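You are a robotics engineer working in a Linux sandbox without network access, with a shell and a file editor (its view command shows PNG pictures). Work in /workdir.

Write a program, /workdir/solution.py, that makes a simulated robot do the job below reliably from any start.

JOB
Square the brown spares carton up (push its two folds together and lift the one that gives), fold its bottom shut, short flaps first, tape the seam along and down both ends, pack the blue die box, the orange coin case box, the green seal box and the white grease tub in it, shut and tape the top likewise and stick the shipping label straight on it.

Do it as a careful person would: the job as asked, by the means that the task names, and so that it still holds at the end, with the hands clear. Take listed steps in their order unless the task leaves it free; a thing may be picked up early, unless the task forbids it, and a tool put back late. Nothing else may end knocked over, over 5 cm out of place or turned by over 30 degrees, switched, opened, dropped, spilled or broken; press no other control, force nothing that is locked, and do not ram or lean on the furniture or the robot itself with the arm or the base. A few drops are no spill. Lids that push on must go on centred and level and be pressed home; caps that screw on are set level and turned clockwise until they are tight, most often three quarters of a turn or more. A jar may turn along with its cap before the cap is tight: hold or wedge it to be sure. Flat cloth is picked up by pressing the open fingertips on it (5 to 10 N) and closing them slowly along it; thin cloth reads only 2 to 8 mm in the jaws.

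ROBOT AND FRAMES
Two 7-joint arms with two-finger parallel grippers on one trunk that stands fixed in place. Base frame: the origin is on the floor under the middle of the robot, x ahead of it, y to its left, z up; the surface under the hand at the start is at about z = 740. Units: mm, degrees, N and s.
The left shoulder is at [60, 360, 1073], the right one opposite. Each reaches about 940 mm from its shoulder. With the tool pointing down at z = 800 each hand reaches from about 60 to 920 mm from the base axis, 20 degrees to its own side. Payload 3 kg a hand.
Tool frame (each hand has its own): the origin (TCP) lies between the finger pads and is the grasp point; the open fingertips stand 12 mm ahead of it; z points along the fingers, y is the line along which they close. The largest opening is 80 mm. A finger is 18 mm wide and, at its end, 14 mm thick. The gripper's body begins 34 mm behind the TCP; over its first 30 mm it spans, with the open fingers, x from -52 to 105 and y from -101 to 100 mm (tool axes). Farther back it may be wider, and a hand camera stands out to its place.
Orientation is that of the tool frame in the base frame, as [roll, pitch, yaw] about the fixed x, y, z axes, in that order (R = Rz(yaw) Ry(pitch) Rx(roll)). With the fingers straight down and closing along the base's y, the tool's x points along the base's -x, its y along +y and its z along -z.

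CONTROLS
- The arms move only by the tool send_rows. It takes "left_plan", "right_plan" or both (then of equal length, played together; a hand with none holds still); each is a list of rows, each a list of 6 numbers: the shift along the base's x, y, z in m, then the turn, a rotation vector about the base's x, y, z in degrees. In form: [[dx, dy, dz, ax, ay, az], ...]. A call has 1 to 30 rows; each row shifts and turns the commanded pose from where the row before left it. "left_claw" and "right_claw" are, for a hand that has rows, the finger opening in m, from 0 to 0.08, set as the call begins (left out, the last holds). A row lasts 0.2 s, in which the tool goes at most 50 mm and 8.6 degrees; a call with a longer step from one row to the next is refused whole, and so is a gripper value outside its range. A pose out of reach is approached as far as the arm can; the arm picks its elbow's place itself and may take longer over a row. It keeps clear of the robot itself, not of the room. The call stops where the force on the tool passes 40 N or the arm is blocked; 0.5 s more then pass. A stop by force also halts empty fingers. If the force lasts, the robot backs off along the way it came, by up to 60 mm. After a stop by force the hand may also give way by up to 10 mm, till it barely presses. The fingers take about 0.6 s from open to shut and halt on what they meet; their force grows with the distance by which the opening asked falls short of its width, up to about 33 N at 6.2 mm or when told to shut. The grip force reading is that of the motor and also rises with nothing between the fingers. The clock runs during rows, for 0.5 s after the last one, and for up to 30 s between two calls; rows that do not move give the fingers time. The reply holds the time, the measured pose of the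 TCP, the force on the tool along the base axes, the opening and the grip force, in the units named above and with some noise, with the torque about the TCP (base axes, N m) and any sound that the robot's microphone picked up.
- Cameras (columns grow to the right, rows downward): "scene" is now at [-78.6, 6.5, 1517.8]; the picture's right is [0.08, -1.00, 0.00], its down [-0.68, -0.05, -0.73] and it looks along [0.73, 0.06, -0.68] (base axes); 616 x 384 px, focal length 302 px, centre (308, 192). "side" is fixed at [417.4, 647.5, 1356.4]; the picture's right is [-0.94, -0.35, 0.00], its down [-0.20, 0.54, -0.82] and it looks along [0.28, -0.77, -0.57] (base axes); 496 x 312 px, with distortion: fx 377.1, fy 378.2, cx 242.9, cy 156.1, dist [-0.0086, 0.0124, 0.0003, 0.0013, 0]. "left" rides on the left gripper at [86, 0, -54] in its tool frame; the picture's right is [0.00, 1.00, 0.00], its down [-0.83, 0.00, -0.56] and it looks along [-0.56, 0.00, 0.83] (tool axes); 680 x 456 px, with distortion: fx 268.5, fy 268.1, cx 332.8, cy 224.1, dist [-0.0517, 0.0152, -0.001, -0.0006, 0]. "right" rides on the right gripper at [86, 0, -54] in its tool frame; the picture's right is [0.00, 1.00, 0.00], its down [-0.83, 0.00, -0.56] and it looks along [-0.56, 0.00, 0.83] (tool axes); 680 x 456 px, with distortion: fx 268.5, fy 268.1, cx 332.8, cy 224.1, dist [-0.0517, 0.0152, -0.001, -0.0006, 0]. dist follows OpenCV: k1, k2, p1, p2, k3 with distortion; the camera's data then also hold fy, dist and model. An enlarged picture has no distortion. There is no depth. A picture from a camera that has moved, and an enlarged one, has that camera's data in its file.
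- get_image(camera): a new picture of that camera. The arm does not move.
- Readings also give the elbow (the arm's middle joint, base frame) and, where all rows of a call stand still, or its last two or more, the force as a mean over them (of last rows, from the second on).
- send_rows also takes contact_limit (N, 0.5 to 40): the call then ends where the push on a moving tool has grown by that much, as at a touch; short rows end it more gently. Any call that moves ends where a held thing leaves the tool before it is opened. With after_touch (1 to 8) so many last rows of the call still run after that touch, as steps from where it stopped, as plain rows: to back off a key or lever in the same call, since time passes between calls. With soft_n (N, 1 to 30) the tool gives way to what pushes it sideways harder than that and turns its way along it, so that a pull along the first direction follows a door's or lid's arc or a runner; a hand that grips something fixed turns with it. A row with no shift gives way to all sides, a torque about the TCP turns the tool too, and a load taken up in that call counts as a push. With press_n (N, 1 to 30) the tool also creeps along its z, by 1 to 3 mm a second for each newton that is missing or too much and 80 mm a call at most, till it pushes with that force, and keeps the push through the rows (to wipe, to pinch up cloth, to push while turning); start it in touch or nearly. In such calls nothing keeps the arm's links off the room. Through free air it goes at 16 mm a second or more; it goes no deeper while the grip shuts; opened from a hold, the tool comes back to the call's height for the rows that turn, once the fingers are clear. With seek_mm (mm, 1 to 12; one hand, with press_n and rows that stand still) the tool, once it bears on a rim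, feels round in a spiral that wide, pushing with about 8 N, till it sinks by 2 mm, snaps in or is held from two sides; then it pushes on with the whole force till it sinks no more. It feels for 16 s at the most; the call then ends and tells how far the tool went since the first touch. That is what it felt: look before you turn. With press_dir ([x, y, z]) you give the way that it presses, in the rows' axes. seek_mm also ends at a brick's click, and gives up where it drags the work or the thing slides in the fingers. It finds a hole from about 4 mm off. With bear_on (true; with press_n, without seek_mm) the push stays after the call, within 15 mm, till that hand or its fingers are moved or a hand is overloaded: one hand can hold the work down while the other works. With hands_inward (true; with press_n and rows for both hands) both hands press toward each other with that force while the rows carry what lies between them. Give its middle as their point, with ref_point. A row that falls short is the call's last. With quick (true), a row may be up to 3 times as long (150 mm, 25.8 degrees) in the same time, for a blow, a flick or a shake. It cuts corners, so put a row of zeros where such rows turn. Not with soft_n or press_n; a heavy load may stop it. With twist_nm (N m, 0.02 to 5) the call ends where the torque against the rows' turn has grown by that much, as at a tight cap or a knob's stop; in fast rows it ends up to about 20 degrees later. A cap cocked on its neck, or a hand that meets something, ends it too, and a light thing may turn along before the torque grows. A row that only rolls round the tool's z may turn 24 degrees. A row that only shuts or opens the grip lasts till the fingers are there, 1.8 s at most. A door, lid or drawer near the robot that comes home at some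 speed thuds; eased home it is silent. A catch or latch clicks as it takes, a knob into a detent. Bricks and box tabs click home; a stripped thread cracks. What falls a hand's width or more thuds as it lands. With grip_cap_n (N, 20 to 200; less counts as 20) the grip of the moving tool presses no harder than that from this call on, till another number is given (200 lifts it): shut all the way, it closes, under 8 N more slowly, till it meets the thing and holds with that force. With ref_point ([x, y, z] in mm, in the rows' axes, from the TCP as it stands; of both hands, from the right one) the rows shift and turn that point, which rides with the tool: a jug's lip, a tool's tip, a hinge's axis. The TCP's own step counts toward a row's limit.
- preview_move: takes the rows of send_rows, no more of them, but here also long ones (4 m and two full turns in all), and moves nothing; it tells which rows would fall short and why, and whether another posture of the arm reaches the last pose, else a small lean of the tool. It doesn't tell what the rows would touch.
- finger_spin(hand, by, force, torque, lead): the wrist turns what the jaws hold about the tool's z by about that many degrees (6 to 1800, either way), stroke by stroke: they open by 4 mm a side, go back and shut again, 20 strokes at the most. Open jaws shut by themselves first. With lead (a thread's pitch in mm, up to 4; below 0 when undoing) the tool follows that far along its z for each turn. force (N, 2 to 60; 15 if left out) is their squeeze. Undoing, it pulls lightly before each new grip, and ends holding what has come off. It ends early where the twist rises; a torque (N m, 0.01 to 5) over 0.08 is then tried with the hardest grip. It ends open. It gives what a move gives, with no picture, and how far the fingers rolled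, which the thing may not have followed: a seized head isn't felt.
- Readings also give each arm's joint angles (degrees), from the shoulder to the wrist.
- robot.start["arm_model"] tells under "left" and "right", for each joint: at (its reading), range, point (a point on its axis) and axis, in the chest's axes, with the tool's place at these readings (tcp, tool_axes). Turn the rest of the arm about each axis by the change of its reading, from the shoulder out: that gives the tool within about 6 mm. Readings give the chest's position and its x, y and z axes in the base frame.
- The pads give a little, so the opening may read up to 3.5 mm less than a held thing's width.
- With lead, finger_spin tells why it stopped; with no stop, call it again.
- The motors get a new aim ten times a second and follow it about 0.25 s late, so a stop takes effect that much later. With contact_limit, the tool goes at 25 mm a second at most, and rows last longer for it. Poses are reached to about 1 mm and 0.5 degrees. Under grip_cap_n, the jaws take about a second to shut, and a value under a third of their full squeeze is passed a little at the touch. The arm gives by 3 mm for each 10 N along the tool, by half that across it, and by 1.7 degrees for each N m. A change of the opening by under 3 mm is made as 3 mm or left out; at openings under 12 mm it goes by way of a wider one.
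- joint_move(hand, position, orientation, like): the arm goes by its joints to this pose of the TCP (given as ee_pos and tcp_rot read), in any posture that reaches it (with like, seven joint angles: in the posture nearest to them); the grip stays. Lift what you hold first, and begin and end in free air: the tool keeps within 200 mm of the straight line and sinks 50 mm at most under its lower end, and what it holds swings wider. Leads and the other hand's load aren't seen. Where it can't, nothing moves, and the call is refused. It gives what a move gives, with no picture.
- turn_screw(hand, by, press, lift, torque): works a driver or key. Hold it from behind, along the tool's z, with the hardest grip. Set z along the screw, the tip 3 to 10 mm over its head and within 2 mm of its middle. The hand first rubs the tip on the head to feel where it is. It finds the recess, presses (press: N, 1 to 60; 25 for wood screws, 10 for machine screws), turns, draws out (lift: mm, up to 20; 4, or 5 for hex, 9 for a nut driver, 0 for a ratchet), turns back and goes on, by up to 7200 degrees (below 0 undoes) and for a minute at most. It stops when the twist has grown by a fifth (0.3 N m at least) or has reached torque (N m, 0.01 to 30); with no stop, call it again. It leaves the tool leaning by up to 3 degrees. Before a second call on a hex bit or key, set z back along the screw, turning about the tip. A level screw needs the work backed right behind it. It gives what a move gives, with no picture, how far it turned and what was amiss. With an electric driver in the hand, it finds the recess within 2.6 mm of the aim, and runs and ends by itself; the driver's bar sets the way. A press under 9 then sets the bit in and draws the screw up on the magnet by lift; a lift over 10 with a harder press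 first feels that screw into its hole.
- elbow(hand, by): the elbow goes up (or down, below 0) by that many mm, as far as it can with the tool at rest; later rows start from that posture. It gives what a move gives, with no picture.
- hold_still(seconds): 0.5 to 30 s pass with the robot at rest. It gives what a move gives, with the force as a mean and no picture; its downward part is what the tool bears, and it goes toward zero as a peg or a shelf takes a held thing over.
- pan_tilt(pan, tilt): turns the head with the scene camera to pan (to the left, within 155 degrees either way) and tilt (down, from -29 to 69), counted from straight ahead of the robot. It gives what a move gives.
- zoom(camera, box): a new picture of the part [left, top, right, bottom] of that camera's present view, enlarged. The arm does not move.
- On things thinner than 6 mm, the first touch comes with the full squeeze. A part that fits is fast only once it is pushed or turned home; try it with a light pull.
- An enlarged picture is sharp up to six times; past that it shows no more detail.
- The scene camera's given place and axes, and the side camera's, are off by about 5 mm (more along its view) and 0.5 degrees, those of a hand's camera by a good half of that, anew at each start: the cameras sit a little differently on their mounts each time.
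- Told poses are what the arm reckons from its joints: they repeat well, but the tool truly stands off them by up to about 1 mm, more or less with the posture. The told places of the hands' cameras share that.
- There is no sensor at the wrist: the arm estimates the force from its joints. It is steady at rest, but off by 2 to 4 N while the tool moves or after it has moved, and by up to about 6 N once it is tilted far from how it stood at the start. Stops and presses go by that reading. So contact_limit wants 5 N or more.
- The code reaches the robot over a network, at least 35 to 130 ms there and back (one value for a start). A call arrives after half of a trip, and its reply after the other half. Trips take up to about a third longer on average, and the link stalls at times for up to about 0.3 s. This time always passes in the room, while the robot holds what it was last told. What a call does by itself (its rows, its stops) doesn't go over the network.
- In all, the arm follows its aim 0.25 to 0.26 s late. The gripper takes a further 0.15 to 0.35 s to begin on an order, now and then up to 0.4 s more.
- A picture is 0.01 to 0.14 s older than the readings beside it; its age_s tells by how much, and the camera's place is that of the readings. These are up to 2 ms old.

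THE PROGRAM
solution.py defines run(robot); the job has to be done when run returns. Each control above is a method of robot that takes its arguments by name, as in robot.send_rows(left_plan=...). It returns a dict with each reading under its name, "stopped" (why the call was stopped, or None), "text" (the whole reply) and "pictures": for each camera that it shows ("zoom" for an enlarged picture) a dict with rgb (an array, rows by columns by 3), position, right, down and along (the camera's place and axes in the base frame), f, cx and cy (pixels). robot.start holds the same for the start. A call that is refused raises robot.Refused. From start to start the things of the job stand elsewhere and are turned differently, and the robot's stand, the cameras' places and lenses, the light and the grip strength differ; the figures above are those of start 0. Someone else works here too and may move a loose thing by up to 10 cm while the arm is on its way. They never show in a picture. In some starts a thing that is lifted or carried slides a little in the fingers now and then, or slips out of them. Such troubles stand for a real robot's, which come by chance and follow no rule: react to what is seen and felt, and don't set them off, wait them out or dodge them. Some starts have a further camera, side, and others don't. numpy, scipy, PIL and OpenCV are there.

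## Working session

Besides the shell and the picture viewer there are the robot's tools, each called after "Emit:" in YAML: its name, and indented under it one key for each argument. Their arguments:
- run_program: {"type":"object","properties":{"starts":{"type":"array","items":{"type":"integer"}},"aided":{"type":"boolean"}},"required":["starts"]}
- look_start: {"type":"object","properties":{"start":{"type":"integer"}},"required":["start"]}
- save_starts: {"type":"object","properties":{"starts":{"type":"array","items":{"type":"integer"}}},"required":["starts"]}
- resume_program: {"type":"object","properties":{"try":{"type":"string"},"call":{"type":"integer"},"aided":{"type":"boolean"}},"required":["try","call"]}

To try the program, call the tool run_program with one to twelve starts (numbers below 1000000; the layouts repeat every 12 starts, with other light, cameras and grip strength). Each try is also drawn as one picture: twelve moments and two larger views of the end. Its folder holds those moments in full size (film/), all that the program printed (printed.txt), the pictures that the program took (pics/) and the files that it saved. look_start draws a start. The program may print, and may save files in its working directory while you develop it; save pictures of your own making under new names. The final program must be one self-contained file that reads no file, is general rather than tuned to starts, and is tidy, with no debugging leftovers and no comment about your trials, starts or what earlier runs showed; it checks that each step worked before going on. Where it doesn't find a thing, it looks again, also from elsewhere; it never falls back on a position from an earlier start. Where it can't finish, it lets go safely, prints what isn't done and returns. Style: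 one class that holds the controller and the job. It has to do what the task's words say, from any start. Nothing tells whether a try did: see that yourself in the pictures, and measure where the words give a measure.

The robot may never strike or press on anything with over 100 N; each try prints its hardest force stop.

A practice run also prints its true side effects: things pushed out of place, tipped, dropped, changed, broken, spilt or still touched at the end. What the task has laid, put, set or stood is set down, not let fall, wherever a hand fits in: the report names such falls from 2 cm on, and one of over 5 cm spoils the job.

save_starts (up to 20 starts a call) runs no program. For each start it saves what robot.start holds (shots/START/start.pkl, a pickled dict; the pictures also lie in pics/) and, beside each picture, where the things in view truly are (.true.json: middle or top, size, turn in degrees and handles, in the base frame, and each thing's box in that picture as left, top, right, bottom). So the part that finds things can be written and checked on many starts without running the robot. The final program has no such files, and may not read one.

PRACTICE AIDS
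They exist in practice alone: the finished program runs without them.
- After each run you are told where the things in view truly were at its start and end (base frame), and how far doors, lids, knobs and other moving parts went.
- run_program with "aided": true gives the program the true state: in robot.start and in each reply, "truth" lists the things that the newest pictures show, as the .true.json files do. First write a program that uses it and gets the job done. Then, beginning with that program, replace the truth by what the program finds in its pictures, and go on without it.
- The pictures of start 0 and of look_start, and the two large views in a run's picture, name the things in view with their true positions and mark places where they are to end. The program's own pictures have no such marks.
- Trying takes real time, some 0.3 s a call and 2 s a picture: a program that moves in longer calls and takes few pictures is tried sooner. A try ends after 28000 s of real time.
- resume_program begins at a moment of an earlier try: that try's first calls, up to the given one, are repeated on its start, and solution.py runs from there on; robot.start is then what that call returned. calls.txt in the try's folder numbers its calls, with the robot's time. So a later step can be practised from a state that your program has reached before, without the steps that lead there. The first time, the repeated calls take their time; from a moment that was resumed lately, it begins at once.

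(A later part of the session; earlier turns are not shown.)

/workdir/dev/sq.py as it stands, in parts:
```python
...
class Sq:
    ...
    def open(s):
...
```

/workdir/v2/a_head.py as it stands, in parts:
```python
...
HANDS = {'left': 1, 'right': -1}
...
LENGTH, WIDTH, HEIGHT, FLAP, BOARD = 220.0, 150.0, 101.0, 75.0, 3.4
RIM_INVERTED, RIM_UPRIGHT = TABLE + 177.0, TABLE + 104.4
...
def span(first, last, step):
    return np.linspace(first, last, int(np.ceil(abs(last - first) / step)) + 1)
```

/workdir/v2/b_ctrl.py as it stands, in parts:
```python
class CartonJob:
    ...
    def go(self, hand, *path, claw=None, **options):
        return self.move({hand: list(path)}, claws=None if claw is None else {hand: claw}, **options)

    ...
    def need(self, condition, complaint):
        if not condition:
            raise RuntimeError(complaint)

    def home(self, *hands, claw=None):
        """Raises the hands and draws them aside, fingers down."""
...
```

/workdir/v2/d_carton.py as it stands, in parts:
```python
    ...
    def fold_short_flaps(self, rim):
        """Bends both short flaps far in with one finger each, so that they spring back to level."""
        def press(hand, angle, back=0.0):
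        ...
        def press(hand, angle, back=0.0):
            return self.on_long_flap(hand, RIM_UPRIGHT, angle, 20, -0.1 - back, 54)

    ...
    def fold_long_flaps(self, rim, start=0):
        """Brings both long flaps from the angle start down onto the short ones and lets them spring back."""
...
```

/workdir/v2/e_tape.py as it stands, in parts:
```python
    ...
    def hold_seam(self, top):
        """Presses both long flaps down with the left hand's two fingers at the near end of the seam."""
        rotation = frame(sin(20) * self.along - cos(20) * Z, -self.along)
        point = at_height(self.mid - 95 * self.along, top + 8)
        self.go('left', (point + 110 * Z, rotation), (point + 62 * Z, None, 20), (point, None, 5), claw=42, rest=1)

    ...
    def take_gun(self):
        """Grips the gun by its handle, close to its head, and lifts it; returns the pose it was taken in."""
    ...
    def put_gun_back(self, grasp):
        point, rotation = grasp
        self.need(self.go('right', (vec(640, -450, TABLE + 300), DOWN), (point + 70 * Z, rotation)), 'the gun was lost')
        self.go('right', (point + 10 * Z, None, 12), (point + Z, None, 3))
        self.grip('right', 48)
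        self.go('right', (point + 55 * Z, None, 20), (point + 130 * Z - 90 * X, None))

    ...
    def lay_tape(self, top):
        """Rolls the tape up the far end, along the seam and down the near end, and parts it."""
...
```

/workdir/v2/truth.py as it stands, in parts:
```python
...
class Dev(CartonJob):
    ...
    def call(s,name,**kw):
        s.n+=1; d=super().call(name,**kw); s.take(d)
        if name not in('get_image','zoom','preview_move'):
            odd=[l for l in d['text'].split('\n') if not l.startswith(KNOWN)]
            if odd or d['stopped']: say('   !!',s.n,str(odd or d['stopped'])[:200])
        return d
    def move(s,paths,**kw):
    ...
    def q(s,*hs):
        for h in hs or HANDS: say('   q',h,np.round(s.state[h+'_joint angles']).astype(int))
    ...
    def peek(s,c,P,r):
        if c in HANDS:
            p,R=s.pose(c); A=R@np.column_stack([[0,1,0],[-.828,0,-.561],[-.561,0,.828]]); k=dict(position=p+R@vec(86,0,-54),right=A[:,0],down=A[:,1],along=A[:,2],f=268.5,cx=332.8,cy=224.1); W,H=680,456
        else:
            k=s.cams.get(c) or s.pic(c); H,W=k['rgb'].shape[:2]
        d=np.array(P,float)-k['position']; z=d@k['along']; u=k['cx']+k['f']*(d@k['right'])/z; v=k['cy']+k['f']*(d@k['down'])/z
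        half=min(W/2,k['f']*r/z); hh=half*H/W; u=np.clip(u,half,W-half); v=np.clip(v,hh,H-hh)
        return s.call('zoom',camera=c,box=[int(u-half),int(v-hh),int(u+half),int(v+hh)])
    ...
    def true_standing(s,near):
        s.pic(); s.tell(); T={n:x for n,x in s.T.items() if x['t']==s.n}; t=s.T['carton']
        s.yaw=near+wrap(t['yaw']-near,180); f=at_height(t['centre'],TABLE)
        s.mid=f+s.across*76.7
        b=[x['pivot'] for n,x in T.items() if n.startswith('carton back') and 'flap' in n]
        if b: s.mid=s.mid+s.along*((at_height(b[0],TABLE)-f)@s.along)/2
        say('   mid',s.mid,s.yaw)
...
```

```bash
cd /workdir/v2; cat d_carton.py e_tape.py g_label.py
```

```text
    # ------------------------------------------------------------------ squaring

    def drag_flat(self):
        """Slides the flat carton under two fingertips to where both hands can work on it."""
        target = vec(self.edge + WORK_INSET, WORK_Y - 10, TABLE)

        def over(share, turned, height):
            yaw = self.yaw + (-90 - self.yaw) * turned
            point = self.mid + (target - self.mid) * share + 100 * heading(yaw) + height * Z
            return point, turn(Z, yaw + 90) @ DOWN

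        self.go('right', over(0, 0, 70), (*over(0, 0, 30), 20), (*over(0, 0, 20), 4), claw=80, rest=1)
        self.go('right', over(0.7, 0.3, 20), over(1, 1, 20), step=12, spin=3, rest=1)
        self.shift('right', 200 * Z)

    def open_flat(self):
        """Pushes the folds together, lifts the right one and leans the tube over so that it stays square."""
        mid, u, v = self.mid, self.along, self.across
        hinge = mid + u * LENGTH / 2 + BOARD * Z
        upright = turn(v, 14) @ turn(Z, self.yaw + 90) @ DOWN

        def lifter(angle, push=0.0, sink=0.0):
            fold = hinge + WIDTH * (u * cos(angle) + Z * sin(angle))
            fold = fold - push * unit(fold - hinge + LENGTH * u) + Z * (np.interp(angle, [90, 130], [2, 5]) - sink)
            return fold - upright @ vec(0, -40, 12), upright

        def stop(angle, push):
            lean = np.interp(angle, [15, 60], [2.5, 27])
            rotation = turn(v, -lean) @ turn(Z, self.yaw) @ DOWN
            give = max(0.0, 75 * (cos(77) / sin(77) - cos(angle) / sin(angle)))
            point = mid - u * (LENGTH / 2 - push + give) - rotation @ vec(-9, 0, 9)
            return at_height(point, TABLE + 0.8 + 12 * cos(lean) + 8 * sin(lean)), rotation

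        clear = {'left': stop(2, -10), 'right': lifter(2, -10)}
        self.move({hand: [(p + 120 * Z, r), (p + 40 * Z, r), (p + 8 * Z, r, 12), (p, r, 2.5)]
                   for hand, (p, r) in clear.items()}, claws={'left': 0, 'right': 80})
        self.move({'left': [stop(2, 8)], 'right': [lifter(2, 8)]}, step=2, rest=1)
        angles = (8, 15, 25, 45, 60, 70, 80, 90, 100)
        pushes = np.interp(angles, [8, 15, 25, 45, 80], [8, 7, 5, 3, 2])
        self.move({'left': [stop(a, push) for a, push in zip(angles, pushes)],
                   'right': [lifter(a, push, np.interp(a, [45, 90], [0, 6])) for a, push in zip(angles, pushes)]},
                  step=6, spin=3)
        point = self.aim['left'][0]
        self.go('left', (point - 30 * u + 5 * Z, None, 10), (point - 190 * u + 170 * Z - 60 * v, None))
        self.go('right', *[(*lifter(a, 0, np.interp(a, [100, 130], [6, 4])), 12 if a < 127 else 3)
                           for a in (110, 118, 126, 133)], rest=18)
        self.go('right', *[(*lifter(a), 14) for a in range(125, 70, -10)], (lifter(75)[0] + 30 * u + 60 * Z, None))

    # ------------------------------------------------------------------ turning the carton

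    def carry_between_hands(self, poses, outward, apart=25):
        """Shuts both hands on the carton at the first poses, follows the others, sets it down and lets go."""
        def near(hand, gap, height=0):
            point, rotation = poses[hand][0]
            return point + gap * outward[hand][0] + height * Z, rotation

        self.move({hand: [near(hand, apart + 25, 170), near(hand, apart + 5, 20), (*near(hand, apart), 15)]
                   for hand in HANDS}, claws=dict.fromkeys(HANDS, 44))
        self.move({hand: [near(hand, 0)] for hand in HANDS}, step=4, rest=1)
        self.move({hand: poses[hand][1:] for hand in HANDS}, step=15, spin=6, rest=1)
        paths = {}
        for hand in HANDS:
            point, out = self.aim[hand][0], outward[hand][1]
            paths[hand] = [(point + 12 * out, None, 4), (point + 55 * out + 30 * Z, None, 25),
                           (point + 80 * out + 220 * Z, None)]
        self.move(paths)

    def stand_up(self):
        """Turns the lying tube by a quarter so that the flaps that faced the robot are on top."""
        u, v = self.along, self.across
        half_height, half_depth = WIDTH / 2 + BOARD, HEIGHT / 2 + FLAP
        centre = self.mid + half_height * Z
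        target = vec(self.edge + WORK_INSET + 10, WORK_Y, TABLE)
        poses, outward = {}, {}
        for hand, side in HANDS.items():
            out = -side * u
            rotation = frame(-out * cos(15) + v * sin(15), -v)
            point = self.mid + 110 * Z + out * (LENGTH / 2 + BOARD - 5) - rotation @ vec(8, 0, 12)
            poses[hand], outward[hand] = [(point, rotation)], (out, out)
            for angle in (0, 10, 20, 30, 45, 60, 70, 80, 90):
                swing = turn(-u, angle)
                middle = at_height(centre + (target - centre) * angle / 90,
                                   TABLE + half_height * cos(angle) + half_depth * sin(angle) + 12)
                poses[hand].append((middle + swing @ (point - centre), swing @ rotation))
            poses[hand].append((poses[hand][-1][0] - 13 * Z, None, 3))
        self.carry_between_hands(poses, outward)
        self.mid = target

    def swing_round(self):
        """Pinches the near long flap and turns the carton on the table till its seam points at the robot."""
        target = vec(self.edge + WORK_INSET, WORK_Y, TABLE)
        rotation = frame(-Z, self.along)
        pinch = at_height(self.mid - self.across * (WIDTH + BOARD) / 2, RIM_INVERTED + FLAP - 14)
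        self.go('right', (pinch + 70 * Z, rotation), (pinch, None, 15), claw=50)
        self.grip('right', 0, grip_cap_n=200)
        path = []
        for share in np.linspace(0, 1, 7)[1:]:
            swing = turn(Z, (WORK_YAW - self.yaw) * share)
            path.append((self.mid + (target - self.mid) * share + swing @ (pinch - self.mid), swing @ rotation))
        self.go('right', *path, step=14, spin=6, rest=1)
        self.grip('right', 40)
        self.shift('right', 70 * Z)
        self.mid, self.yaw = target, WORK_YAW

    def turn_over(self):
        """Lifts the carton by its long walls and turns it end over end onto its taped bottom."""
        top, grip_height = RIM_INVERTED + BOARD, TABLE + 112
        centre = at_height(self.mid, (TABLE + top) / 2)
        target = vec(self.edge + WORK_INSET, WORK_Y, centre[2])
        poses, outward = {}, {}
        for hand, side in HANDS.items():
            out = side * self.across
            touch = at_height(self.mid, grip_height) + out * (WIDTH / 2 + BOARD - 5)

            def held(angle, lift):
                dip = np.interp(angle, [0, 90, 180], [8, 0, -18])
                rotation = frame(-out * cos(dip) - Z * sin(dip), -Z)
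                point = touch - rotation[:, 2] * 12 + out * 8 * abs(sin(dip))
                swing = turn(Z, (WORK_YAW - self.yaw) * angle / 180) @ turn(self.across, angle)
                rise = (LENGTH / 2 + BOARD) * sin(angle) + (centre[2] - TABLE) * (abs(cos(angle)) - 1) + lift
                return centre + (target - centre) * angle / 180 + rise * Z + swing @ (point - centre), swing @ rotation

            poses[hand] = [held(0, 0), *[held(angle, 14) for angle in range(0, 181, 15)], (*held(180, -1), 3)]
            outward[hand] = out, side * heading(WORK_YAW + 90)
        self.carry_between_hands(poses, outward)
        self.mid, self.yaw = at_height(target, TABLE), WORK_YAW

    # ------------------------------------------------------------------ flaps

    def on_flap(self, hinge, inward, angle, radius, rotation, corners, gap):
        """The pose in which the nearest of the fingertip's corners (tool axes) touches a flap.

        The flap stands on hinge and leans inward by angle. The tip lies radius from the hinge and gap from the
        flap's inner face: outside the flap if gap is positive.
        """
        up = inward * sin(angle) + Z * cos(angle)
        normal = np.sign(gap) * (Z * sin(angle) - inward * cos(angle))
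        corners = np.array(corners, float) @ rotation.T
        tip = corners.mean(axis=0)
        return hinge + up * radius + normal * (abs(gap) + tip @ normal - (corners @ normal).min()) - tip, rotation

    def fold_short_flaps(self, rim):
        """Bends both short flaps far in with one finger each, so that they spring back to level."""
        def press(hand, angle, back=0.0):
            side = HANDS[hand]
            inward = side * self.along
            tilt, lean = (np.interp(angle, [60, 140], [25, 14]), 0) if hand == 'left' else (np.interp(angle, [30, 110], [-8, 0]), 18)
            rotation = turn(self.along, lean) @ frame(inward * sin(tilt) - Z * cos(tilt), side * self.across)
            hinge = at_height(self.mid - inward * LENGTH / 2, rim - BOARD) + self.across * lean
            finger = np.sign(rotation[:, 1] @ inward)
            corners = [(x, finger * y, 13) for x in (-8, 8) for y in (40, 54)]
            radius = np.interp(angle, [0, 90, 135], [52, 45, 34])
            return self.on_flap(hinge, inward, angle, radius, rotation, corners, BOARD + back)

        ready = {hand: press(hand, 0, 16) for hand in HANDS}
        self.move({hand: [(p + 70 * Z, r), (p, r, 20)] for hand, (p, r) in ready.items()},
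                  claws=dict.fromkeys(HANDS, 80))
        self.move({hand: [press(hand, angle) for angle in span(0, 165, 11)] for hand in HANDS}, step=6, rest=22)
        self.move({hand: [*[(*press(hand, angle), 10) for angle in span(140, 70, 18)],
                          (press(hand, 70)[0] + 110 * Z, None)] for hand in HANDS})

    def on_long_flap(self, hand, rim, angle, tilt, gap, radius=48):
        inward = -HANDS[hand] * self.across
        rotation = frame(inward * sin(tilt) - Z * cos(tilt), -inward * cos(tilt) - Z * sin(tilt))
        hinge = at_height(self.mid - inward * WIDTH / 2, rim)
        return self.on_flap(hinge, inward, angle, radius, rotation, [(-9, 0, 12), (9, 0, 12)], gap)

    def spread_long_flaps(self):
        """Bends both long flaps outward till they stay out of the way of a hand in the carton."""
        def press(hand, angle, back=0.0):
            return self.on_long_flap(hand, RIM_UPRIGHT, angle, 20, -0.1 - back, 54)

        ready = {hand: press(hand, 0, 16) for hand in HANDS}
        self.move({hand: [(p + 70 * Z, r), (p, r, 15)] for hand, (p, r) in ready.items()},
                  claws=dict.fromkeys(HANDS, 60))
        self.move({hand: [press(hand, angle) for angle in span(0, -130, 11)] for hand in HANDS}, step=7, rest=15)
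        self.move({hand: [*[(*press(hand, angle), 12) for angle in span(-115, -60, 18)],
                          (press(hand, -60)[0] + 110 * Z, None)] for hand in HANDS})

    def fold_long_flaps(self, rim, start=0):
        """Brings both long flaps from the angle start down onto the short ones and lets them spring back."""
        def press(hand, angle, back=0.0):
            return self.on_long_flap(hand, rim, angle, np.interp(angle, [-80, -10], [70, 25]), BOARD + back)

        paths = {}
        for hand, side in HANDS.items():
            point, rotation = press(hand, start, 22)
            aside = point + side * self.across * (50 if start < -20 else 0)
            paths[hand] = [(aside + 90 * Z, rotation), (aside, None, 25), (point, None, 12)]
        self.move(paths, claws=dict.fromkeys(HANDS, 60))
        self.move({hand: [press(hand, angle) for angle in span(start, 0, 10)] for hand in HANDS}, step=6)
        self.need(self.move({hand: [press(hand, angle) for angle in (10, 20, 30, 40)] for hand in HANDS},
                            step=4, contact_limit=18), 'jam')
        self.move({hand: [press(hand, angle) for angle in span(50, 90, 10)] for hand in HANDS}, step=6, rest=20)
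        self.move({hand: [*[(*press(hand, angle), 10) for angle in (75, 60, 45)],
                          (press(hand, 45)[0] + 110 * Z + 90 * side * self.across, None)]
                   for hand, side in HANDS.items()})

    # ------------------------------------------------------------------ taping

    def gun_pose(self, point, rake):
        """The hand's pose with the roller's middle at point and the handle rake above the way it rolls."""
        ahead = -self.along
        rotation = frame(np.cross(ahead, Z), cos(rake) * ahead + sin(rake) * Z)
        tool = rotation @ turn(Y, -self.gun_droop)
        return point - rotation @ ROLLER - tool @ self.gun_shift, tool

    def hold_seam(self, top):
        """Presses both long flaps down with the left hand's two fingers at the near end of the seam."""
        rotation = frame(sin(20) * self.along - cos(20) * Z, -self.along)
        point = at_height(self.mid - 95 * self.along, top + 8)
        self.go('left', (point + 110 * Z, rotation), (point + 62 * Z, None, 20), (point, None, 5), claw=42, rest=1)

    def hold_beside_seam(self, top):
        """Moves the left hand from the seam to the rim of the left flap, out of the gun's way."""
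        rotation = frame(-sin(35) * self.across - cos(35) * Z, self.across)
        point = at_height(self.mid - 30 * self.along + 64 * self.across, top + 9)
        self.go('left', (self.aim['left'][0] + 30 * Z - 20 * self.along, None, 10),
                (point + 120 * self.across - 80 * self.along + 46 * Z, rotation),
                (point + 20 * self.across + 26 * Z, None), (point + 10 * Z, None, 10), (point, None, 3), claw=60, rest=1)

    def take_gun(self):
        """Grips the gun by its handle, close to its head, and lifts it; returns the pose it was taken in."""
        handle, yaw = self.see_gun()
        grasp = at_height(handle + GUN_GRIP * heading(yaw), GUN_HEIGHT), turn(Z, yaw) @ DOWN
        self.go('right', (grasp[0] + 45 * Z, grasp[1]), (grasp[0] + 20 * Z, None, 12), (*grasp, 6), claw=48)
        self.need(19 < self.grip('right', 0, grip_cap_n=200) < 25, 'the gun is not in the hand')
        self.need(self.go('right', (grasp[0] + 20 * Z, None, 6), (grasp[0] + 60 * Z, None, 15),
                          (vec(700, -450, TABLE + 260), DOWN)), 'the gun was lost')
        return grasp

    def put_gun_back(self, grasp):
        point, rotation = grasp
        self.need(self.go('right', (vec(640, -450, TABLE + 300), DOWN), (point + 70 * Z, rotation)), 'the gun was lost')
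        self.go('right', (point + 10 * Z, None, 12), (point + Z, None, 3))
        self.grip('right', 48)
        self.go('right', (point + 55 * Z, None, 20), (point + 130 * Z - 90 * X, None))

    def roll(self, top, *stations, **options):
        """Takes the roller through stations (along the seam from its middle, above the top, rake)."""
        path = [self.gun_pose(at_height(self.mid + self.along * u, top + z), rake) for u, z, rake in stations]
        self.need(self.go('right', *path, rest=2, **options) and self.opening('right') < 26, 'the gun met something')

    def lay_tape(self, top):
        """Rolls the tape up the far end, along the seam and down the near end, and parts it."""
        end, radius = LENGTH / 2 + BOARD, ROLLER_RADIUS
        self.roll(top, (end + 35, 70, 90))
        self.settle('right')
        self.feel_gun()
        self.roll(top, (end + 26, 20, 90), (end + 24, -76, 90), step=20)
        unloaded = self.force('right')[2]
        self.heard = ''
        self.roll(top, (end + radius - 8, -76, 90), step=2.5)
        self.roll(top, (end + radius - 8, -10, 90), (end + 6, 0, 90), step=5)
        self.roll(top, *[(end + r * cos(a), r * sin(a), 90) for a, r in ((30, 7), (60, 9), (90, 9))],
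                  (end - 12, radius - 3, 90), step=3)
        for _ in range(4):
            missing = 9 - (self.force('right')[2] - unloaded)
            if abs(missing) < 2:
                break
            self.gun_shift[0] += np.clip(missing / 2.7, -2.5, 2.5)
            self.roll(top, (end - 12, radius - 3, 90), step=1.5)
        self.roll(top, (-8, radius - 3, 90), step=6)
        self.need('rip' in self.heard, 'no tape came off the gun')
        self.hold_beside_seam(top)
        self.roll(top, *[(u, radius - np.interp(u, [-100, -8], [4.5, 3]), np.interp(u, [-100, -8], [40, 90]))
                         for u in span(-18, 8 - end, 10)], step=8, spin=3)
        self.roll(top, (-end - 4, 9, 40), (-end - 16, 5, 40), (-end - 17, -7, 40), (-end - 5, -8, 40), step=3)
        self.roll(top, (-end - 5, -70, 40), step=4)
        self.heard = ''
        self.roll(top, (-end - 22, -70, 40), step=5)
        self.roll(top, (-end - 60, -72, 50), (-end - 110, -70, 70), (-end - 165, -50, 90), step=20, spin=6)
        self.roll(top, (-end - 150, 60, 90))

    # ------------------------------------------------------------------ label

    def push_aside(self):
        """Slides the shut carton to the right, to give the hand room in front of the feeder."""
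        rotation = frame(-sin(40) * self.across - cos(40) * Z, self.across)
        start = at_height(self.mid + self.across * (WIDTH / 2 + 32), TABLE + 60)
        finish = at_height(vec(self.edge + WORK_INSET + 5, WORK_Y - 110, 0) + self.across * (WIDTH / 2 + 17), start[2])
        self.go('left', (start + 130 * Z, rotation), (start, None, 25), (start - 15 * self.across, None, 5),
                (finish, None, 14), (finish + 30 * self.across + 20 * Z, None, 20),
                (finish + 60 * self.across + 150 * Z, None), claw=80)

    @staticmethod
    def label_pose(fold, way, tilt, skew, back=0.0):
        """The hand's pose when the label's stiff end rises by tilt from the line at fold."""
        slope = way * cos(tilt) - Z * sin(tilt)
        side = np.cross(Z, way)
        rotation = frame(slope * cos(skew) + side * sin(skew), side)
        return fold - slope * 29 - rotation[:, 2] * back, rotation
```

```bash
cd /workdir/v2; cat truth.py x1.py x3.py x7.py; ls /workdir; ls /workdir/dev
```

```text
_log=open('log.txt','w')
def say(*a):
    _log.write(' '.join(str(x) for x in a)+'\n'); _log.flush()
np.set_printoptions(precision=1,suppress=True,linewidth=200)
KNOWN=('time:','chest','head pan','left joints allow','right joints allow','stops so far','heard')+tuple(h+k for h in('left_','right_') for k in('ee_pos','tcp_rot','ft_force','moment','grip_width','grasp_force','joint angles','elbow:','mean force'))
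import sys
class Dev(CartonJob):
    loud=True
    def __init__(s,robot):
        s.T={}; s.n=0; s.cams={}; super().__init__(robot); s.take(robot.start)
    def take(s,d):
        for c,p in (d.get('pictures') or {}).items(): s.cams[c]=p
        for x in d.get('truth') or []: s.T[x['name'].replace('brown spares ','')]=dict(x,t=s.n)
    def call(s,name,**kw):
        s.n+=1; d=super().call(name,**kw); s.take(d)
        if name not in('get_image','zoom','preview_move'):
            odd=[l for l in d['text'].split('\n') if not l.startswith(KNOWN)]
            if odd or d['stopped']: say('   !!',s.n,str(odd or d['stopped'])[:200])
        return d
    def move(s,paths,**kw):
        k=len(s.heard); ok=super().move(paths,**kw)
        if s.loud or not ok:
            f=sys._getframe(1)
            while f.f_code.co_name in('go','shift','grip'): f=f.f_back
            o=[]
            for h in paths:
                e=s.pose(h)[0]-s.aim[h][0]; o.append(f"{h[0]}{s.pose(h)[0].round().astype(int)}"+(f" e{e}" if np.abs(e).max()>2 else '')+(f" F{s.force(h).round().astype(int)}" if np.abs(s.force(h)).max()>3.5 else '')+f" w{s.opening(h):.0f}")
            say(f"#{s.n} {s.state['time']:.0f}s {f.f_code.co_name[:12]}",*o,s.heard[k:].replace('heard: ',''))
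        return ok
    def q(s,*hs):
        for h in hs or HANDS: say('   q',h,np.round(s.state[h+'_joint angles']).astype(int))
    def pic(s,c='scene'): return s.call('get_image',camera=c)['pictures'][c]
    def peek(s,c,P,r):
        if c in HANDS:
            p,R=s.pose(c); A=R@np.column_stack([[0,1,0],[-.828,0,-.561],[-.561,0,.828]]); k=dict(position=p+R@vec(86,0,-54),right=A[:,0],down=A[:,1],along=A[:,2],f=268.5,cx=332.8,cy=224.1); W,H=680,456
        else:
            k=s.cams.get(c) or s.pic(c); H,W=k['rgb'].shape[:2]
        d=np.array(P,float)-k['position']; z=d@k['along']; u=k['cx']+k['f']*(d@k['right'])/z; v=k['cy']+k['f']*(d@k['down'])/z
        half=min(W/2,k['f']*r/z); hh=half*H/W; u=np.clip(u,half,W-half); v=np.clip(v,hh,H-hh)
        return s.call('zoom',camera=c,box=[int(u-half),int(v-hh),int(u+half),int(v+hh)])
    def tell(s):
        t=s.T.get('carton',{}); say('   carton',t.get('centre'),'yaw',t.get('yaw'),'tilt',t.get('tilt'),t.get('t'),'|',' '.join(f"{''.join(w[0] for w in n.split()[1:])}={x['now']:.0f}"+('' if x['t']>=s.n-1 else '?') for n,x in sorted(s.T.items(),key=lambda kv:kv[0].split()[::-1]) if 'now' in x and abs(x['now'])>1.5 and n!='carton back wall'))
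    def true_flat(s):
        s.pic(); s.tell(); t=s.T['carton']; s.mid=at_height(t['centre'],TABLE); s.yaw=t['yaw']
    def true_standing(s,near):
        s.pic(); s.tell(); T={n:x for n,x in s.T.items() if x['t']==s.n}; t=s.T['carton']
        s.yaw=near+wrap(t['yaw']-near,180); f=at_height(t['centre'],TABLE)
        s.mid=f+s.across*76.7
        b=[x['pivot'] for n,x in T.items() if n.startswith('carton back') and 'flap' in n]
        if b: s.mid=s.mid+s.along*((at_height(b[0],TABLE)-f)@s.along)/2
        say('   mid',s.mid,s.yaw)
    def see_gun(s):
        s.go('right',(vec(720,-540,900),DOWN),claw=60); s.pic('right'); t=s.T['red tape gun']; return vec(*t['handles'][0]),t['yaw']
    def feel_gun(j):
        j.pic('right'); t=j.T.get('red tape gun'); p,R=j.pose('right'); h=R.T@(vec(*t['handles'][0])-p); c=R.T@(vec(*t['centre'])-p)
        j.gun_droop=np.degrees(np.arctan2(c[2]-h[2],h[0]-c[0])); j.gun_shift=(h-turn(Y,j.gun_droop)@vec(GUN_GRIP,0,0))*vec(1,0,1); say('   gun droop %.1f'%j.gun_droop,j.gun_shift,t['t']==j.n)
def run(robot):
    j=Dev(robot); j.edge=535; j.home('left','right'); j.pic()
    for name,y in (('white grease tub',520),('blue die box',450),('green seal box',380),('orange coin case box',310)):
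        t=j.T[name]; p=at_height(t['centre'],757); R=turn(Z,wrap(t['yaw'],180) if 'tub' not in name else 0)@DOWN; j.loud=False
        j.go('left',(p+110*Z,R),(p,None,20),claw=76); j.grip('left',0,grip_cap_n=20)
        R=turn(Z,0 if 'blue' in name else 76)@DOWN; q=vec(630,y,757.3)
        j.go('left',(p+110*Z,None,25),(q+110*Z,R),(q+15*Z,None,25),(q,None,6)); j.grip('left',76); j.shift('left',90*Z); j.loud=True
    j.home('left'); j.true_flat(); j.drag_flat(); j.home('right'); j.true_flat(); j.open_flat(); j.home('left','right'); j.true_flat()
    j.stand_up(); j.q(); j.home('left','right'); j.true_standing(-90); j.swing_round(); j.home('right'); j.true_standing(-14)
    j.fold_short_flaps(RIM_INVERTED); j.q(); j.home('left','right'); j.true_standing(-14); j.fold_long_flaps(RIM_INVERTED); j.home('left','right'); j.true_standing(-14)
def tilted(jaw,th):
    c=heading(jaw-90); return frame(c*sin(th)-Z*cos(th),c)
def pack(j,name,long_side,th,slot,off,depth,base):
    j.pic(); t=j.T[name]; H=t['size'][2]
    jaw=-14+wrap(t['yaw']+(0 if long_side else 90)+14,180) if 'tub' not in name else -14
    R=tilted(jaw,th); p=at_height(t['centre'],TABLE+H-depth)+off*heading(jaw-90)
    j.go('left',(p+110*Z,R),(p+30*Z,None,25),(p,None,10),claw=80); j.grip('left',0,grip_cap_n=200); j.q('left')
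    R=tilted(j.yaw,th); q=at_height(j.mid+j.across*(slot-off),TABLE+6.8+base+H-depth)
    j.go('left',(p+20*Z,None,10),(at_height(p,990),None),(at_height(q,990),R),(at_height(q,915),None,20),rest=2); j.q('left'); j.pic('left')
    j.go('left',(q+25*Z,None,5),contact_limit=8,rest=2)
    ok=j.go('left',(q-4*Z,None,3),contact_limit=8,rest=2); say('     above',j.pose('left')[0][2]-q[2]); j.peek('scene',j.mid+100*Z,200); j.tell()
    w=j.opening('left'); j.grip('left',min(80,w+14)); j.go('left',(at_height(j.aim['left'][0],900),None,12),(at_height(j.aim['left'][0],1000),None)); j.pic('left'); j.tell()
    t=j.T[name]; d=vec(*t['centre'])-j.mid; say('     ',name,'u %.0f v %.0f z %.0f'%(d@j.along,d@j.across,d[2]),t['yaw'],t['tilt'],t['t'])
    j.home('left'); j.true_standing(-14)
def run(robot):
    j=Dev(robot); j.edge=535; j.true_standing(-14); j.peek('scene',vec(900,-520,769),170)
    j.turn_over(); j.q(); j.home('left','right'); j.true_standing(-14)
    j.spread_long_flaps(); j.home('left','right'); j.true_standing(-14)
    pack(j,'blue die box',True,25,-45,0,4,0); pack(j,'orange coin case box',False,18,22,20,2,0); pack(j,'green seal box',False,15,26,24,8,35); pack(j,'white grease tub',False,15,-44,0,20,40)
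def label(j,top):
    j.pic(); t=j.T['shipping label']; a=heading(t['yaw']+90); fold=vec(*t['centre'])-19*a; L=j.label_pose
    skew=max(0,bearing(fold-vec(60,360,0))+30-bearing(a)); say('skew',skew)
    def lab(P=None):
        j.peek('scene',j.pose('left')[0]+a*45 if P is None else P,130); t=j.T['shipping label']; d=vec(*t['centre'])-j.mid; say('    label u %.0f v %.0f'%(d@j.along,d@j.across),t['yaw']+90-j.yaw,t['tilt'],t['foot_top_z'],t['t']==j.n)
    j.go('left',L(fold-a*40+Z*90,a,32,skew),L(fold-a*35,a,32,skew),(*L(fold,a,32,skew),6),claw=60); j.q('left'); j.grip('left',0); lab()
    j.go('left',L(fold-a*15+Z*5,a,32,skew),L(fold-a*70+Z*25,a,32,skew),step=6); j.go('left',L(fold-a*100+Z*(top-815+110),a,32,skew),step=25); lab()
    u=j.along; F=at_height(j.mid+j.across*37-u*19,top)
    j.go('left',L(F+u*29+Z*100,u,35,skew),step=25,rest=3); j.q('left'); lab(F)
    for du,dz,tl in ((29,64,35),(27,56,35),(17,45,38),(8,30,44),(2,14,50),(0,2,53)):
        j.go('left',L(F+u*du+Z*dz,u,tl,skew),step=4,spin=3,rest=1); lab(F)
    j.grip('left',14); lab(F)
    for b in (12,30,60): j.go('left',L(F+Z*2,u,53,skew,b),step=4,rest=1); lab(F)
    j.home('left'); lab(F); j.true_standing(-14)
def run(robot):
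    j=Dev(robot); j.edge=535; j.true_standing(-14); top=RIM_UPRIGHT+BOARD
    j.fold_short_flaps(RIM_UPRIGHT); j.home('left','right'); j.true_standing(-14); j.fold_long_flaps(RIM_UPRIGHT,-72); j.home('left','right'); j.true_standing(-14)
    g=j.take_gun(); j.hold_seam(top); j.true_standing(-14); j.lay_tape(top); j.q('right'); j.put_gun_back(g); j.home('left','right'); j.true_standing(-14); j.peek('scene',j.mid+60*Z,170)
    j.push_aside(); j.home('left'); j.true_standing(-14); label(j,top)
dev
pics
runs
shots
solution.py
start0
v2
base.py
base0.py
e1.py
e2.py
e3.py
flap.py
gun.py
k0.py
k1.py
k2.py
k3.py
k4.py
k5.py
kin.py
mk
mont.py
pr
sq.py
top.py
turn.py
yaw.py
zm
zr
```

View /workdir/start0/pics/000_scene.png

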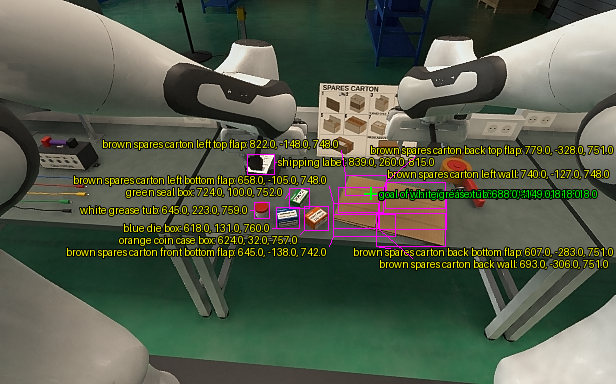

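```bash
cd /workdir; ls runs | tail -8; ls runs/046*/ ; cat dev/pr; ./dev/pr 60 | cut -c1-220 | head -60; sed -n 180,215p runs/046*/calls.txt | cut -c1-150
```

```text
039_start0
040_start0
041_start0
042_start0
043_start0
044_start0
045_start0
046_start0
calls.txt
film
film.png
log.txt
pics
printed.txt
solution.py
#!/bin/bash
R=${2:-$(ls -d /workdir/runs/*/ | tail -1)}
F=$(find $R -name log.txt | head -1)
head -${1:-200} $F | cut -c1-220
   carton [627.0, -186.0, 792.0] yaw 166.0 tilt 90 1 | btf=-72 ftf=-72
   mid [ 644.9 -111.4  740. ] -14.0
#2 452s fold_short_f l[468 -67 886] F[0 2 4] w80 r[ 824 -144  912] w80 
#4 465s fold_short_f l[512 -78 815] e[ 3.1 -0.7  2.8] F[ 4 -3  4] w80 r[ 781 -130  824] F[-5  2  6] w80 
#5 468s fold_short_f l[533 -83 965] F[-1  2  4] w80 r[ 760 -126  990] w80 
#6 471s home l[ 521  269 1082] e[ 0.9 -0.6  2.3] w80 r[ 520 -491 1080] w80 
   carton [628.0, -187.0, 792.0] yaw 167.0 tilt 90 7 | bbf=90? fbf=90? lbf=90? rbf=90? btf=-72 ftf=-72 ltf=91? rtf=87 lw=89? rw=89?
   mid [ 645.  -112.2  740. ] -13.0
#8 477s fold_long_fl l[678  25 831] w60 r[ 612 -250  833] w60 
#9 481s fold_long_fl l[667 -23 903] w60 r[ 625 -201  904] w60 
#10 484s fold_long_fl l[658 -59 897] w60 r[ 632 -166  898] w60 
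#11 492s fold_long_fl l[654 -80 865] e[1.3 1.  2.8] F[2 3 9] w60 r[ 638 -144  866] e[-0.1 -0.8  3.1] F[-1 -2  7] w60 
#12 494s fold_long_fl l[ 677   24 1003] w60 r[ 614 -249 1004] w60 
#13 498s home l[ 520  269 1080] w60 r[ 519 -490 1081] w60 
   carton [628.0, -187.0, 792.0] yaw 167.0 tilt 90 14 | bbf=90? fbf=90? lbf=90? rbf=90? btf=27 ftf=28 ltf=91? rtf=87 lw=89? rw=89?
   mid [ 644.5 -112.1  740. ] -13.0
#15 500s see_gun r[ 721 -539  902] w60 
#17 503s take_gun r[ 842 -534  770] w48 
#18 505s take_gun r[ 842 -534  770] w22 
#19 508s take_gun r[ 701 -450 1000] F[ 0  1 -5] w22 
   !! 20 ['stopped in row 26 (left hand): the force on the tool passed its limit at 46 N (the readings are from after the stop); the commanded pose is now the measured one']
#20 514s hold_seam l[552 -95 882] F[-2  2  5] w42 
   carton [628.0, -187.0, 792.0] yaw 167.0 tilt 90 21 | bbf=90? fbf=90 lbf=90 rbf=90 btf=26 ftf=19 ltf=91 rtf=87 lw=89? rw=89
   mid [ 644.5 -112.1  740. ] -13.0
#22 519s roll r[ 822 -152 1095] w22 
   gun droop 0.8 [-0.7 -0.   0.4] True
#24 522s roll r[ 810 -150  950] w22 
#25 524s roll r[ 793 -147  951] F[ 5  1 -3] w22 rip
#26 529s roll r[ 793 -146 1026] w22 rip
#27 532s roll r[ 776 -141 1035] w22 
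#28 533s roll r[ 776 -141 1032] w22 
#29 534s roll r[ 776 -141 1031] w22 
#30 536s roll r[ 775 -141 1028] F[0 1 4] w22 
#31 537s roll r[ 775 -142 1027] F[0 2 5] w22 
#32 542s roll r[ 669 -117 1026] w22 snap
#33 548s hold_beside_ l[630 -42 859] e[0.9 1.  2.3] F[-1  2  9] w60 
#35 557s roll r[436 -62 990] e[-0.3  2.3  0.8] w22 
#36 562s roll r[424 -61 974] w22 
#37 566s roll r[424 -61 912] w22 
#38 568s roll r[407 -57 912] w22 
#39 570s roll r[406 -57 968] F[ 0  3 -4] w22 
#40 572s roll r[ 420  -60 1077] w22 
   q right [ -5 -20  27 159 121  75  38]
#41 578s put_gun_back r[ 843 -533  839] F[-1  3 -5] w22 
#42 580s put_gun_back r[ 845 -534  772] e[3.1 0.8 1.5] w22 
#43 582s put_gun_back r[ 843 -533  770] w48 
#44 584s put_gun_back r[ 754 -534  900] w48 
#45 588s home l[ 520  271 1080] w60 r[ 522 -488 1080] w48 
   carton [633.0, -182.0, 792.0] yaw 142.0 tilt 90 46 | bbf=90? fbf=90? lbf=90? rbf=90? btf=39 ftf=12 ltf=91? rtf=87 lw=89? rw=89
   mid [ 678.9 -120.6  740. ] -38.0
   !! 48 ['left hand out of reach, approached as far as the arm can: row 17 (row 17: the arm is stretched; short by 13.0 mm and 4.0 degrees)']
#48 593s push_aside l[737 -28 934] w80 
   !! 49 ['left hand out of reach, approached as far as the arm can: row 2 (row 2: the arm is stretched; short by 36.0 mm and 0.0 degrees)']
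#49 594s home l[735 -26 968] w80 
   carton [633.0, -182.0, 792.0] yaw 142.0 tilt 90 50 | bbf=90 fbf=90? lbf=90 rbf=90 btf=39 ftf=12 ltf=91 rtf=87 lw=89 rw=89
   mid [ 678.9 -120.6  740. ] -38.0
skew 27.627587212462366
#52 599s label l[796 264 830] w60 
   q left [  -4   47   19   97 -121   46   29]
#53 601s label l[796 264 830] w0 
180 441.1 s zoom
181 442.9 s send_rows
182 445.9 s send_rows
183 445.9 s get_image
184 448.8 s send_rows
185 448.3 s get_image
186 448.3 s get_image
187 452.5 s send_rows
188 458.6 s send_rows
189 464.6 s send_rows
190 467.7 s send_rows
191 471.4 s send_rows
192 471.5 s get_image
193 476.8 s send_rows
194 481.4 s send_rows
195 484.3 s send_rows
196 491.6 s send_rows
197 494.1 s send_rows
198 497.7 s send_rows
199 497.7 s get_image
200 499.7 s send_rows
201 499.7 s get_image
202 502.6 s send_rows
203 504.6 s send_rows
204 508.5 s send_rows
205 514.2 s send_rows
206 514.2 s get_image
207 519.2 s send_rows
208 519.3 s get_image
209 521.8 s send_rows
210 524.4 s send_rows
211 528.7 s send_rows
212 531.7 s send_rows
213 533.0 s send_rows
214 534.4 s send_rows
215 535.7 s send_rows
```

```bash
cd /workdir/v2; python3 - <<'E'
import re
s=open('d_carton.py').read()
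s=s.replace("""        self.move({hand: [press(hand, angle) for angle in span(50, 90, 10)] for hand in HANDS}, step=6, rest=20)
""","""        self.move({hand: [press(hand, angle) for angle in span(50, 90, 10)] for hand in HANDS}, step=6, rest=1)
        self.call('hold_still', seconds=14 if start < -20 else 6)
""")
open('d_carton.py','w').write(s)
s=open('e_tape.py').read()
s=s.replace("""        self.go('left', (point + 110 * Z, rotation), (point + 62 * Z, None, 20), (point, None, 5), claw=42, rest=1)
""","""        self.go('left', (point + 130 * Z, rotation), (point + 75 * Z, None, 20), claw=78)
        self.need(self.go('left', (point + 16 * Z, None, 5), contact_limit=20), 'the long flaps do not go down')
        self.need(self.go('left', (point, None, 2.5), claw=46, rest=1), 'the long flaps do not go down')
""")
open('e_tape.py','w').write(s)
E
cat > x8.py <<'E'
def run(robot):
    j=Dev(robot); j.edge=535; j.true_standing(-14); top=RIM_UPRIGHT+BOARD
    j.fold_short_flaps(RIM_UPRIGHT); j.home('left','right'); j.true_standing(-14); j.fold_long_flaps(RIM_UPRIGHT,-72); j.home('left','right'); j.true_standing(-14)
    g=j.take_gun(); j.hold_seam(top); j.true_standing(-14); j.lay_tape(top); j.q('right'); j.put_gun_back(g); j.home('left','right'); j.true_standing(-14); j.peek('scene',j.mid+60*Z,170)
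E
./mk x8.py
```

```text
(no output)
```

Emit:
resume_program:
  try: "041_start0"
  call: 185
  aided: true

```text
start 0: the program crashed; ended at 554 s after 35 calls; force stops 0; side effects: sp carton front top is still touched; sp gun is still touched; sp carton back top is still touched; picture: runs/047_start0/film.png
truly, at the start (base frame, mm): brown spares carton middle [731.0, -161.0, 742.0], turned -105.0 degrees; blue die box middle [618.0, 131.0, 760.0], turned -73.0 degrees; brown spares carton inside top [688.0, -149.0, 818.0], turned -105.0 degrees; orange coin case box middle [624.0, 32.0, 757.0], turned -41.0 degrees; green seal box middle [724.0, 100.0, 752.0], turned -23.0 degrees; white grease tub middle [645.0, 223.0, 759.0], turned 169.0 degrees; shipping label middle [839.0, 260.0, 815.0], turned -95.0 degrees; brown spares carton back bottom flap middle [607.0, -283.0, 751.0], turned to 0.0 degrees (shut 90.0, open 0.0); brown spares carton back wall middle [693.0, -306.0, 751.0], turned to 178.0 degrees (shut 90.0, open 0.0); brown spares carton right bottom flap middle [602.0, -318.0, 744.0], turned to -0.0 degrees (shut 90.0, open 0.0); brown spares carton front bottom flap middle [645.0, -138.0, 742.0], turned to 0.0 degrees (shut 90.0, open 0.0); brown spares carton left bottom flap middle [658.0, -105.0, 748.0], turned to 0.0 degrees (shut 90.0, open 0.0); brown spares carton left wall middle [740.0, -127.0, 748.0], turned to 2.0 degrees (shut 90.0, open 0.0); brown spares carton back top flap middle [779.0, -328.0, 751.0], turned to 0.0 degrees (shut 90.0, open 0.0); brown spares carton front top flap middle [817.0, -183.0, 742.0], turned to 0.0 degrees (shut 90.0, open 0.0); brown spares carton left top flap middle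 [822.0, -148.0, 748.0], turned to 0.0 degrees (shut 90.0, open 0.0)
truly, at the end (base frame, mm): brown spares carton middle [618.0, -162.0, 793.0], turned 159.0 degrees; blue die box middle [630.0, -131.0, 765.0], turned -21.0 degrees; orange coin case box middle [655.0, -70.0, 762.0], turned 69.0 degrees; green seal box middle [654.0, -66.0, 792.0], turned 68.0 degrees; white grease tub middle [628.0, -131.0, 803.0], turned -123.0 degrees; shipping label middle [839.0, 260.0, 815.0], turned -95.0 degrees; brown spares carton right top flap middle [577.0, -63.0, 841.0], turned to 86.8 degrees (shut 90.0, open 0.0); red tape gun middle [705.0, -118.0, 994.0], turned -19.0 degrees; brown spares carton front top flap middle [626.0, -138.0, 873.0], turned to 40.7 degrees (shut 90.0, open 0.0); brown spares carton right wall middle [542.0, -49.0, 792.0], turned to 89.3 degrees (shut 90.0, open 0.0); brown spares carton back top flap middle [663.0, -41.0, 874.0], turned to 40.1 degrees (shut 90.0, open 0.0); brown spares carton right bottom flap middle [578.0, -63.0, 746.0], turned to 89.8 degrees (shut 90.0, open 0.0); brown spares carton front bottom flap middle [633.0, -126.0, 743.0], turned to 90.1 degrees (shut 90.0, open 0.0); brown spares carton back wall middle [673.0, -18.0, 794.0], turned to 90.7 degrees (shut 90.0, open 0.0); brown spares carton left top flap middle [716.0, -118.0, 830.0], turned to 108.0 degrees (shut 90.0, open 0.0); brown spares carton back bottom flap middle [660.0, -54.0, 743.0], turned to 90.1 degrees (shut 90.0, open 0.0)
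truly, parts that move: brown spares carton back bottom flap turns from 90 (shut) to 0 (open) degrees: 0 at the start, 0 to 90.1 on the way, 90.1 at the end; brown spares carton back wall turns from 90 (shut) to 0 (open) degrees: 178 at the start, 90.6 to 178 on the way, 90.7 at the end; brown spares carton right bottom flap turns from 90 (shut) to 0 (open) degrees: -0 at the start, -0 to 89.8 on the way, 89.8 at the end; brown spares carton front bottom flap turns from 90 (shut) to 0 (open) degrees: 0 at the start, 0 to 90.1 on the way, 90.1 at the end; brown spares carton left bottom flap turns from 90 (shut) to 0 (open) degrees: 0 at the start, 0 to 89.8 on the way, 89.8 at the end; brown spares carton left wall turns from 90 (shut) to 0 (open) degrees: 2 at the start, 2 to 89.4 on the way, 89.4 at the end; brown spares carton back top flap turns from 90 (shut) to 0 (open) degrees: 0 at the start, -72.2 to 82.2 on the way, 40.1 at the end; brown spares carton front top flap turns from 90 (shut) to 0 (open) degrees: 0 at the start, -72 to 82.6 on the way, 40.7 at the end
Traceback (most recent call last):
  File "solution.py", line 538, in run
    g=j.take_gun(); j.hold_seam(top); j.true_standing(-14); j.lay_tape(top); j.q('right'); j.put_gun_back(g); j.home('left','right'); j.true_standing(-14); j.peek('scene',j.mid+60*Z,170)
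                                                            ~~~~~~~~~~^^^^^
  File "solution.py", line 447, in lay_tape
    self.roll(top, (-8, radius - 3, 90), step=6)
    ~~~~~~~~~^^^^^^^^^^^^^^^^^^^^^^^^^^^^^^^^^^^
  File "solution.py", line 426, in roll
    self.need(self.go('right', *path, rest=2, **options) and self.opening('right') < 26, 'the gun met something')
    ~~~~~~~~~^^^^^^^^^^^^^^^^^^^^^^^^^^^^^^^^^^^^^^^^^^^^^^^^^^^^^^^^^^^^^^^^^^^^^^^^^^^^^^^^^^^^^^^^^^^^^^^^^^^^
  File "solution.py", line 162, in need
    raise RuntimeError(complaint)
RuntimeError: the gun met something
```

```bash
cd /workdir; ./dev/pr 70 | tail -n +8; ls runs/047*/pics | grep png
```

```text
   mid [ 644.5 -111.3  740. ] -14.0
#8 477s fold_long_fl l[678  27 832] F[-1  2  4] w60 r[ 610 -249  832] w60 
#9 481s fold_long_fl l[666 -21 903] F[-1  4  3] w60 r[ 624 -200  904] w60 
#10 484s fold_long_fl l[657 -57 897] F[-1  4  3] w60 r[ 632 -164  898] w60 
#11 488s fold_long_fl l[652 -79 865] e[-0.2  1.4  2.5] F[-2  6 10] w60 r[ 638 -144  866] e[ 0.9 -1.2  3.2] F[-1 -3  7] w60 
#13 505s fold_long_fl l[ 678   26 1003] w60 r[ 611 -248 1004] w60 
#14 508s home l[ 519  271 1081] w60 r[ 520 -490 1081] w60 
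   carton [627.0, -187.0, 792.0] yaw 166.0 tilt 90 15 | bbf=90? fbf=90? lbf=90? rbf=90? btf=31 ftf=31 ltf=91? rtf=87 lw=89? rw=89?
   mid [ 644.4 -112.3  740. ] -14.0
#16 511s see_gun r[ 720 -540  900] w60 
#18 514s take_gun r[ 840 -534  770] w48 
#19 516s take_gun r[ 840 -535  770] w22 
#20 519s take_gun r[ 701 -450 1001] F[ 0  1 -5] w22 
#21 522s hold_seam l[553 -89 931] w78 
#22 525s hold_seam l[552 -91 875] e[ 0.2 -1.9  2.8] F[ 0 -2  8] w78 
#23 527s hold_seam l[552 -92 868] e[-0.1 -3.  11.7] F[-1  1 25] w46 
   carton [619.0, -164.0, 792.0] yaw 157.0 tilt 90 24 | bbf=90? fbf=90 lbf=90 rbf=90 btf=40 ftf=61 ltf=91 rtf=88 lw=89? rw=89
   mid [648.4 -93.2 740. ] -23.0
#25 532s roll r[ 817 -164 1096] w22 
   gun droop 0.0 [-2.7  0.   1. ] True
#27 534s roll r[ 804 -160  952] w22 
#28 537s roll r[ 788 -155  953] F[ 6  0 -2] w22 rip
#29 541s roll r[ 788 -154 1028] w22 rip
#30 544s roll r[ 773 -148 1037] F[ 8  0 -2] w22 
#31 545s roll r[ 773 -148 1035] F[7 0 0] w22 
#32 547s roll r[ 773 -148 1033] F[6 0 0] w22 
#33 548s roll r[ 773 -148 1033] e[ 1.3 -1.4  3.7] F[6 0 4] w22 
#34 549s roll r[ 773 -148 1033] e[ 1.4 -1.6  5.1] F[6 0 8] w22 
#35 554s roll r[ 673 -108 1027] e[ 2.1 -3.6 -0.3] F[11 -1 -4] w31 
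228_scene.png
229_scene.png
235_scene.png
244_scene.png
246_right.png
253_scene.png
255_right.png
```

```bash
cd /workdir; ./dev/pr 40 runs/040_start0/ | cut -c1-200; ./dev/pr 100 runs/038_start0/ | grep -A3 fold_long | cut -c1-200 | tail -12
```

```text
   carton [628.0, -186.0, 866.0] yaw -15.0 tilt 90 1 | bbf=46 fbf=47 lbf=87 rbf=87 lw=89
   mid [ 648.5 -112.1  740. ] -15.0
#2 189s tape r[ 778 -539  899] w60 
{'name': 'red tape gun', 'centre': [876.0, -517.0, 769.0], 'size': [307.0, 125.0, 58.0], 'yaw': 4.0, 'tilt': 0, 'foot_top_z': [740.0, 798.0], 'handles': [[784.0, -541.0, 769.0]], 't': 3}
#4 192s tape r[ 840 -537  768] w46 
#5 194s tape r[ 840 -537  768] e[-2.1  0.4 -1.3] w22 
#7 197s tape r[ 699 -450  999] F[-2  2 -5] w22 
   gun [56.4  0.1 -0.9] [-37.8  17.3  -1.9] droop -0.6 [-1.6  0.  -1.5] 8
#9 203s hold_seam l[557 -89 934] e[ 0.5 -1.1  5.5] F[ 0  1 15] w41 
   carton [627.0, -178.0, 866.0] yaw -17.0 tilt 90 10 | bbf=89 fbf=88 lbf=90 rbf=90 btf=2 ftf=2 lw=89 rw=89
   mid [ 649.9 -104.8  740. ] -17.0
#12 208s tape r[ 824 -156 1159] w22 
   q right [-10  36  18  81  91  67  62]
   gun [55.9  0.3 -1.5] [-38.2  17.1  -2. ] droop -0.3 [-2.1  0.  -1.8] 14
#15 210s tape r[ 814 -153 1028] w22 
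      M [-0.36, 0.11, 0.2]
#16 213s tape r[ 796 -148 1029] F[ 7  2 -2] w22 
      M [0.03, -0.76, 0.3]
#17 217s tape r[ 795 -147 1102] e[ 0.6 -0.4  2.2] w22 rip, rip
      M [-0.21, -0.21, 0.12]
#18 221s tape r[ 772 -140 1110] w22 
      M [-0.3, 0.25, 0.37]
#19 226s tape r[ 676 -110 1110] F[2 1 4] w22 rip, rip, rip
      M [-0.2, 0.19, 0.33]
   gun [55.2  0.4 -1.3] [-37.6  17.2  -1.8] droop -0.3 [-2.8  0.  -1.6] 21
#22 232s hold_beside_ l[641 -35 933] e[ 1.2 -0.4  3.9] F[-2  3 10] w60 
   carton [627.0, -177.0, 866.0] yaw -17.0 tilt 90 23 | bbf=90 fbf=90 lbf=90 rbf=90? btf=2 ftf=2 lw=89 rw=89?
   mid [ 650.  -103.8  740. ] -17.0
#24 237s tape r[ 541  -67 1104] F[0 1 5] w22 rip, rip, rip
      M [-0.32, -0.02, 0.45]
#25 242s tape r[ 432  -34 1066] F[1 2 4] w22 rip, rip
      M [-0.37, -0.35, 0.3]
#26 246s tape r[ 410  -27 1049] w22 
      M [-0.4, 0.31, 0.14]
#27 248s tape r[ 420  -30 1049] F[-6  3  0] w22 rip
      M [-0.3, 1.1, 0.16]
#28 250s tape r[ 420  -31 1026] F[-5  2  1] w22 rip
      M [-0.42, 0.79, 0.08]
#29 252s tape r[ 420  -30 1006] F[-5  2  1] w22 rip
      M [-0.63, 0.96, 0.06]
#59 172s fold_long_fl l[678  -4 976] w59 r[ 620 -224  976] w60 
#61 181s fold_long_fl l[659 -81 938] e[1.8 2.1 3. ] F[4 7 7] w59 r[ 641 -147  938] e[ 0.2 -2.5  2.7] F[-2 -5  8] w60 
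#62 184s fold_long_fl l[ 686   23 1076] w59 r[ 612 -250 1076] w60 
#63 187s home l[ 520  270 1080] w59 r[ 520 -491 1081] w60 
   carton [628.0, -186.0, 866.0] yaw -15.0 tilt 90 64 | bbf=46 fbf=47 lbf=87 rbf=87 lw=89 rw=89?
   mid [ 648.5 -112.1  740. ] -15.0
```

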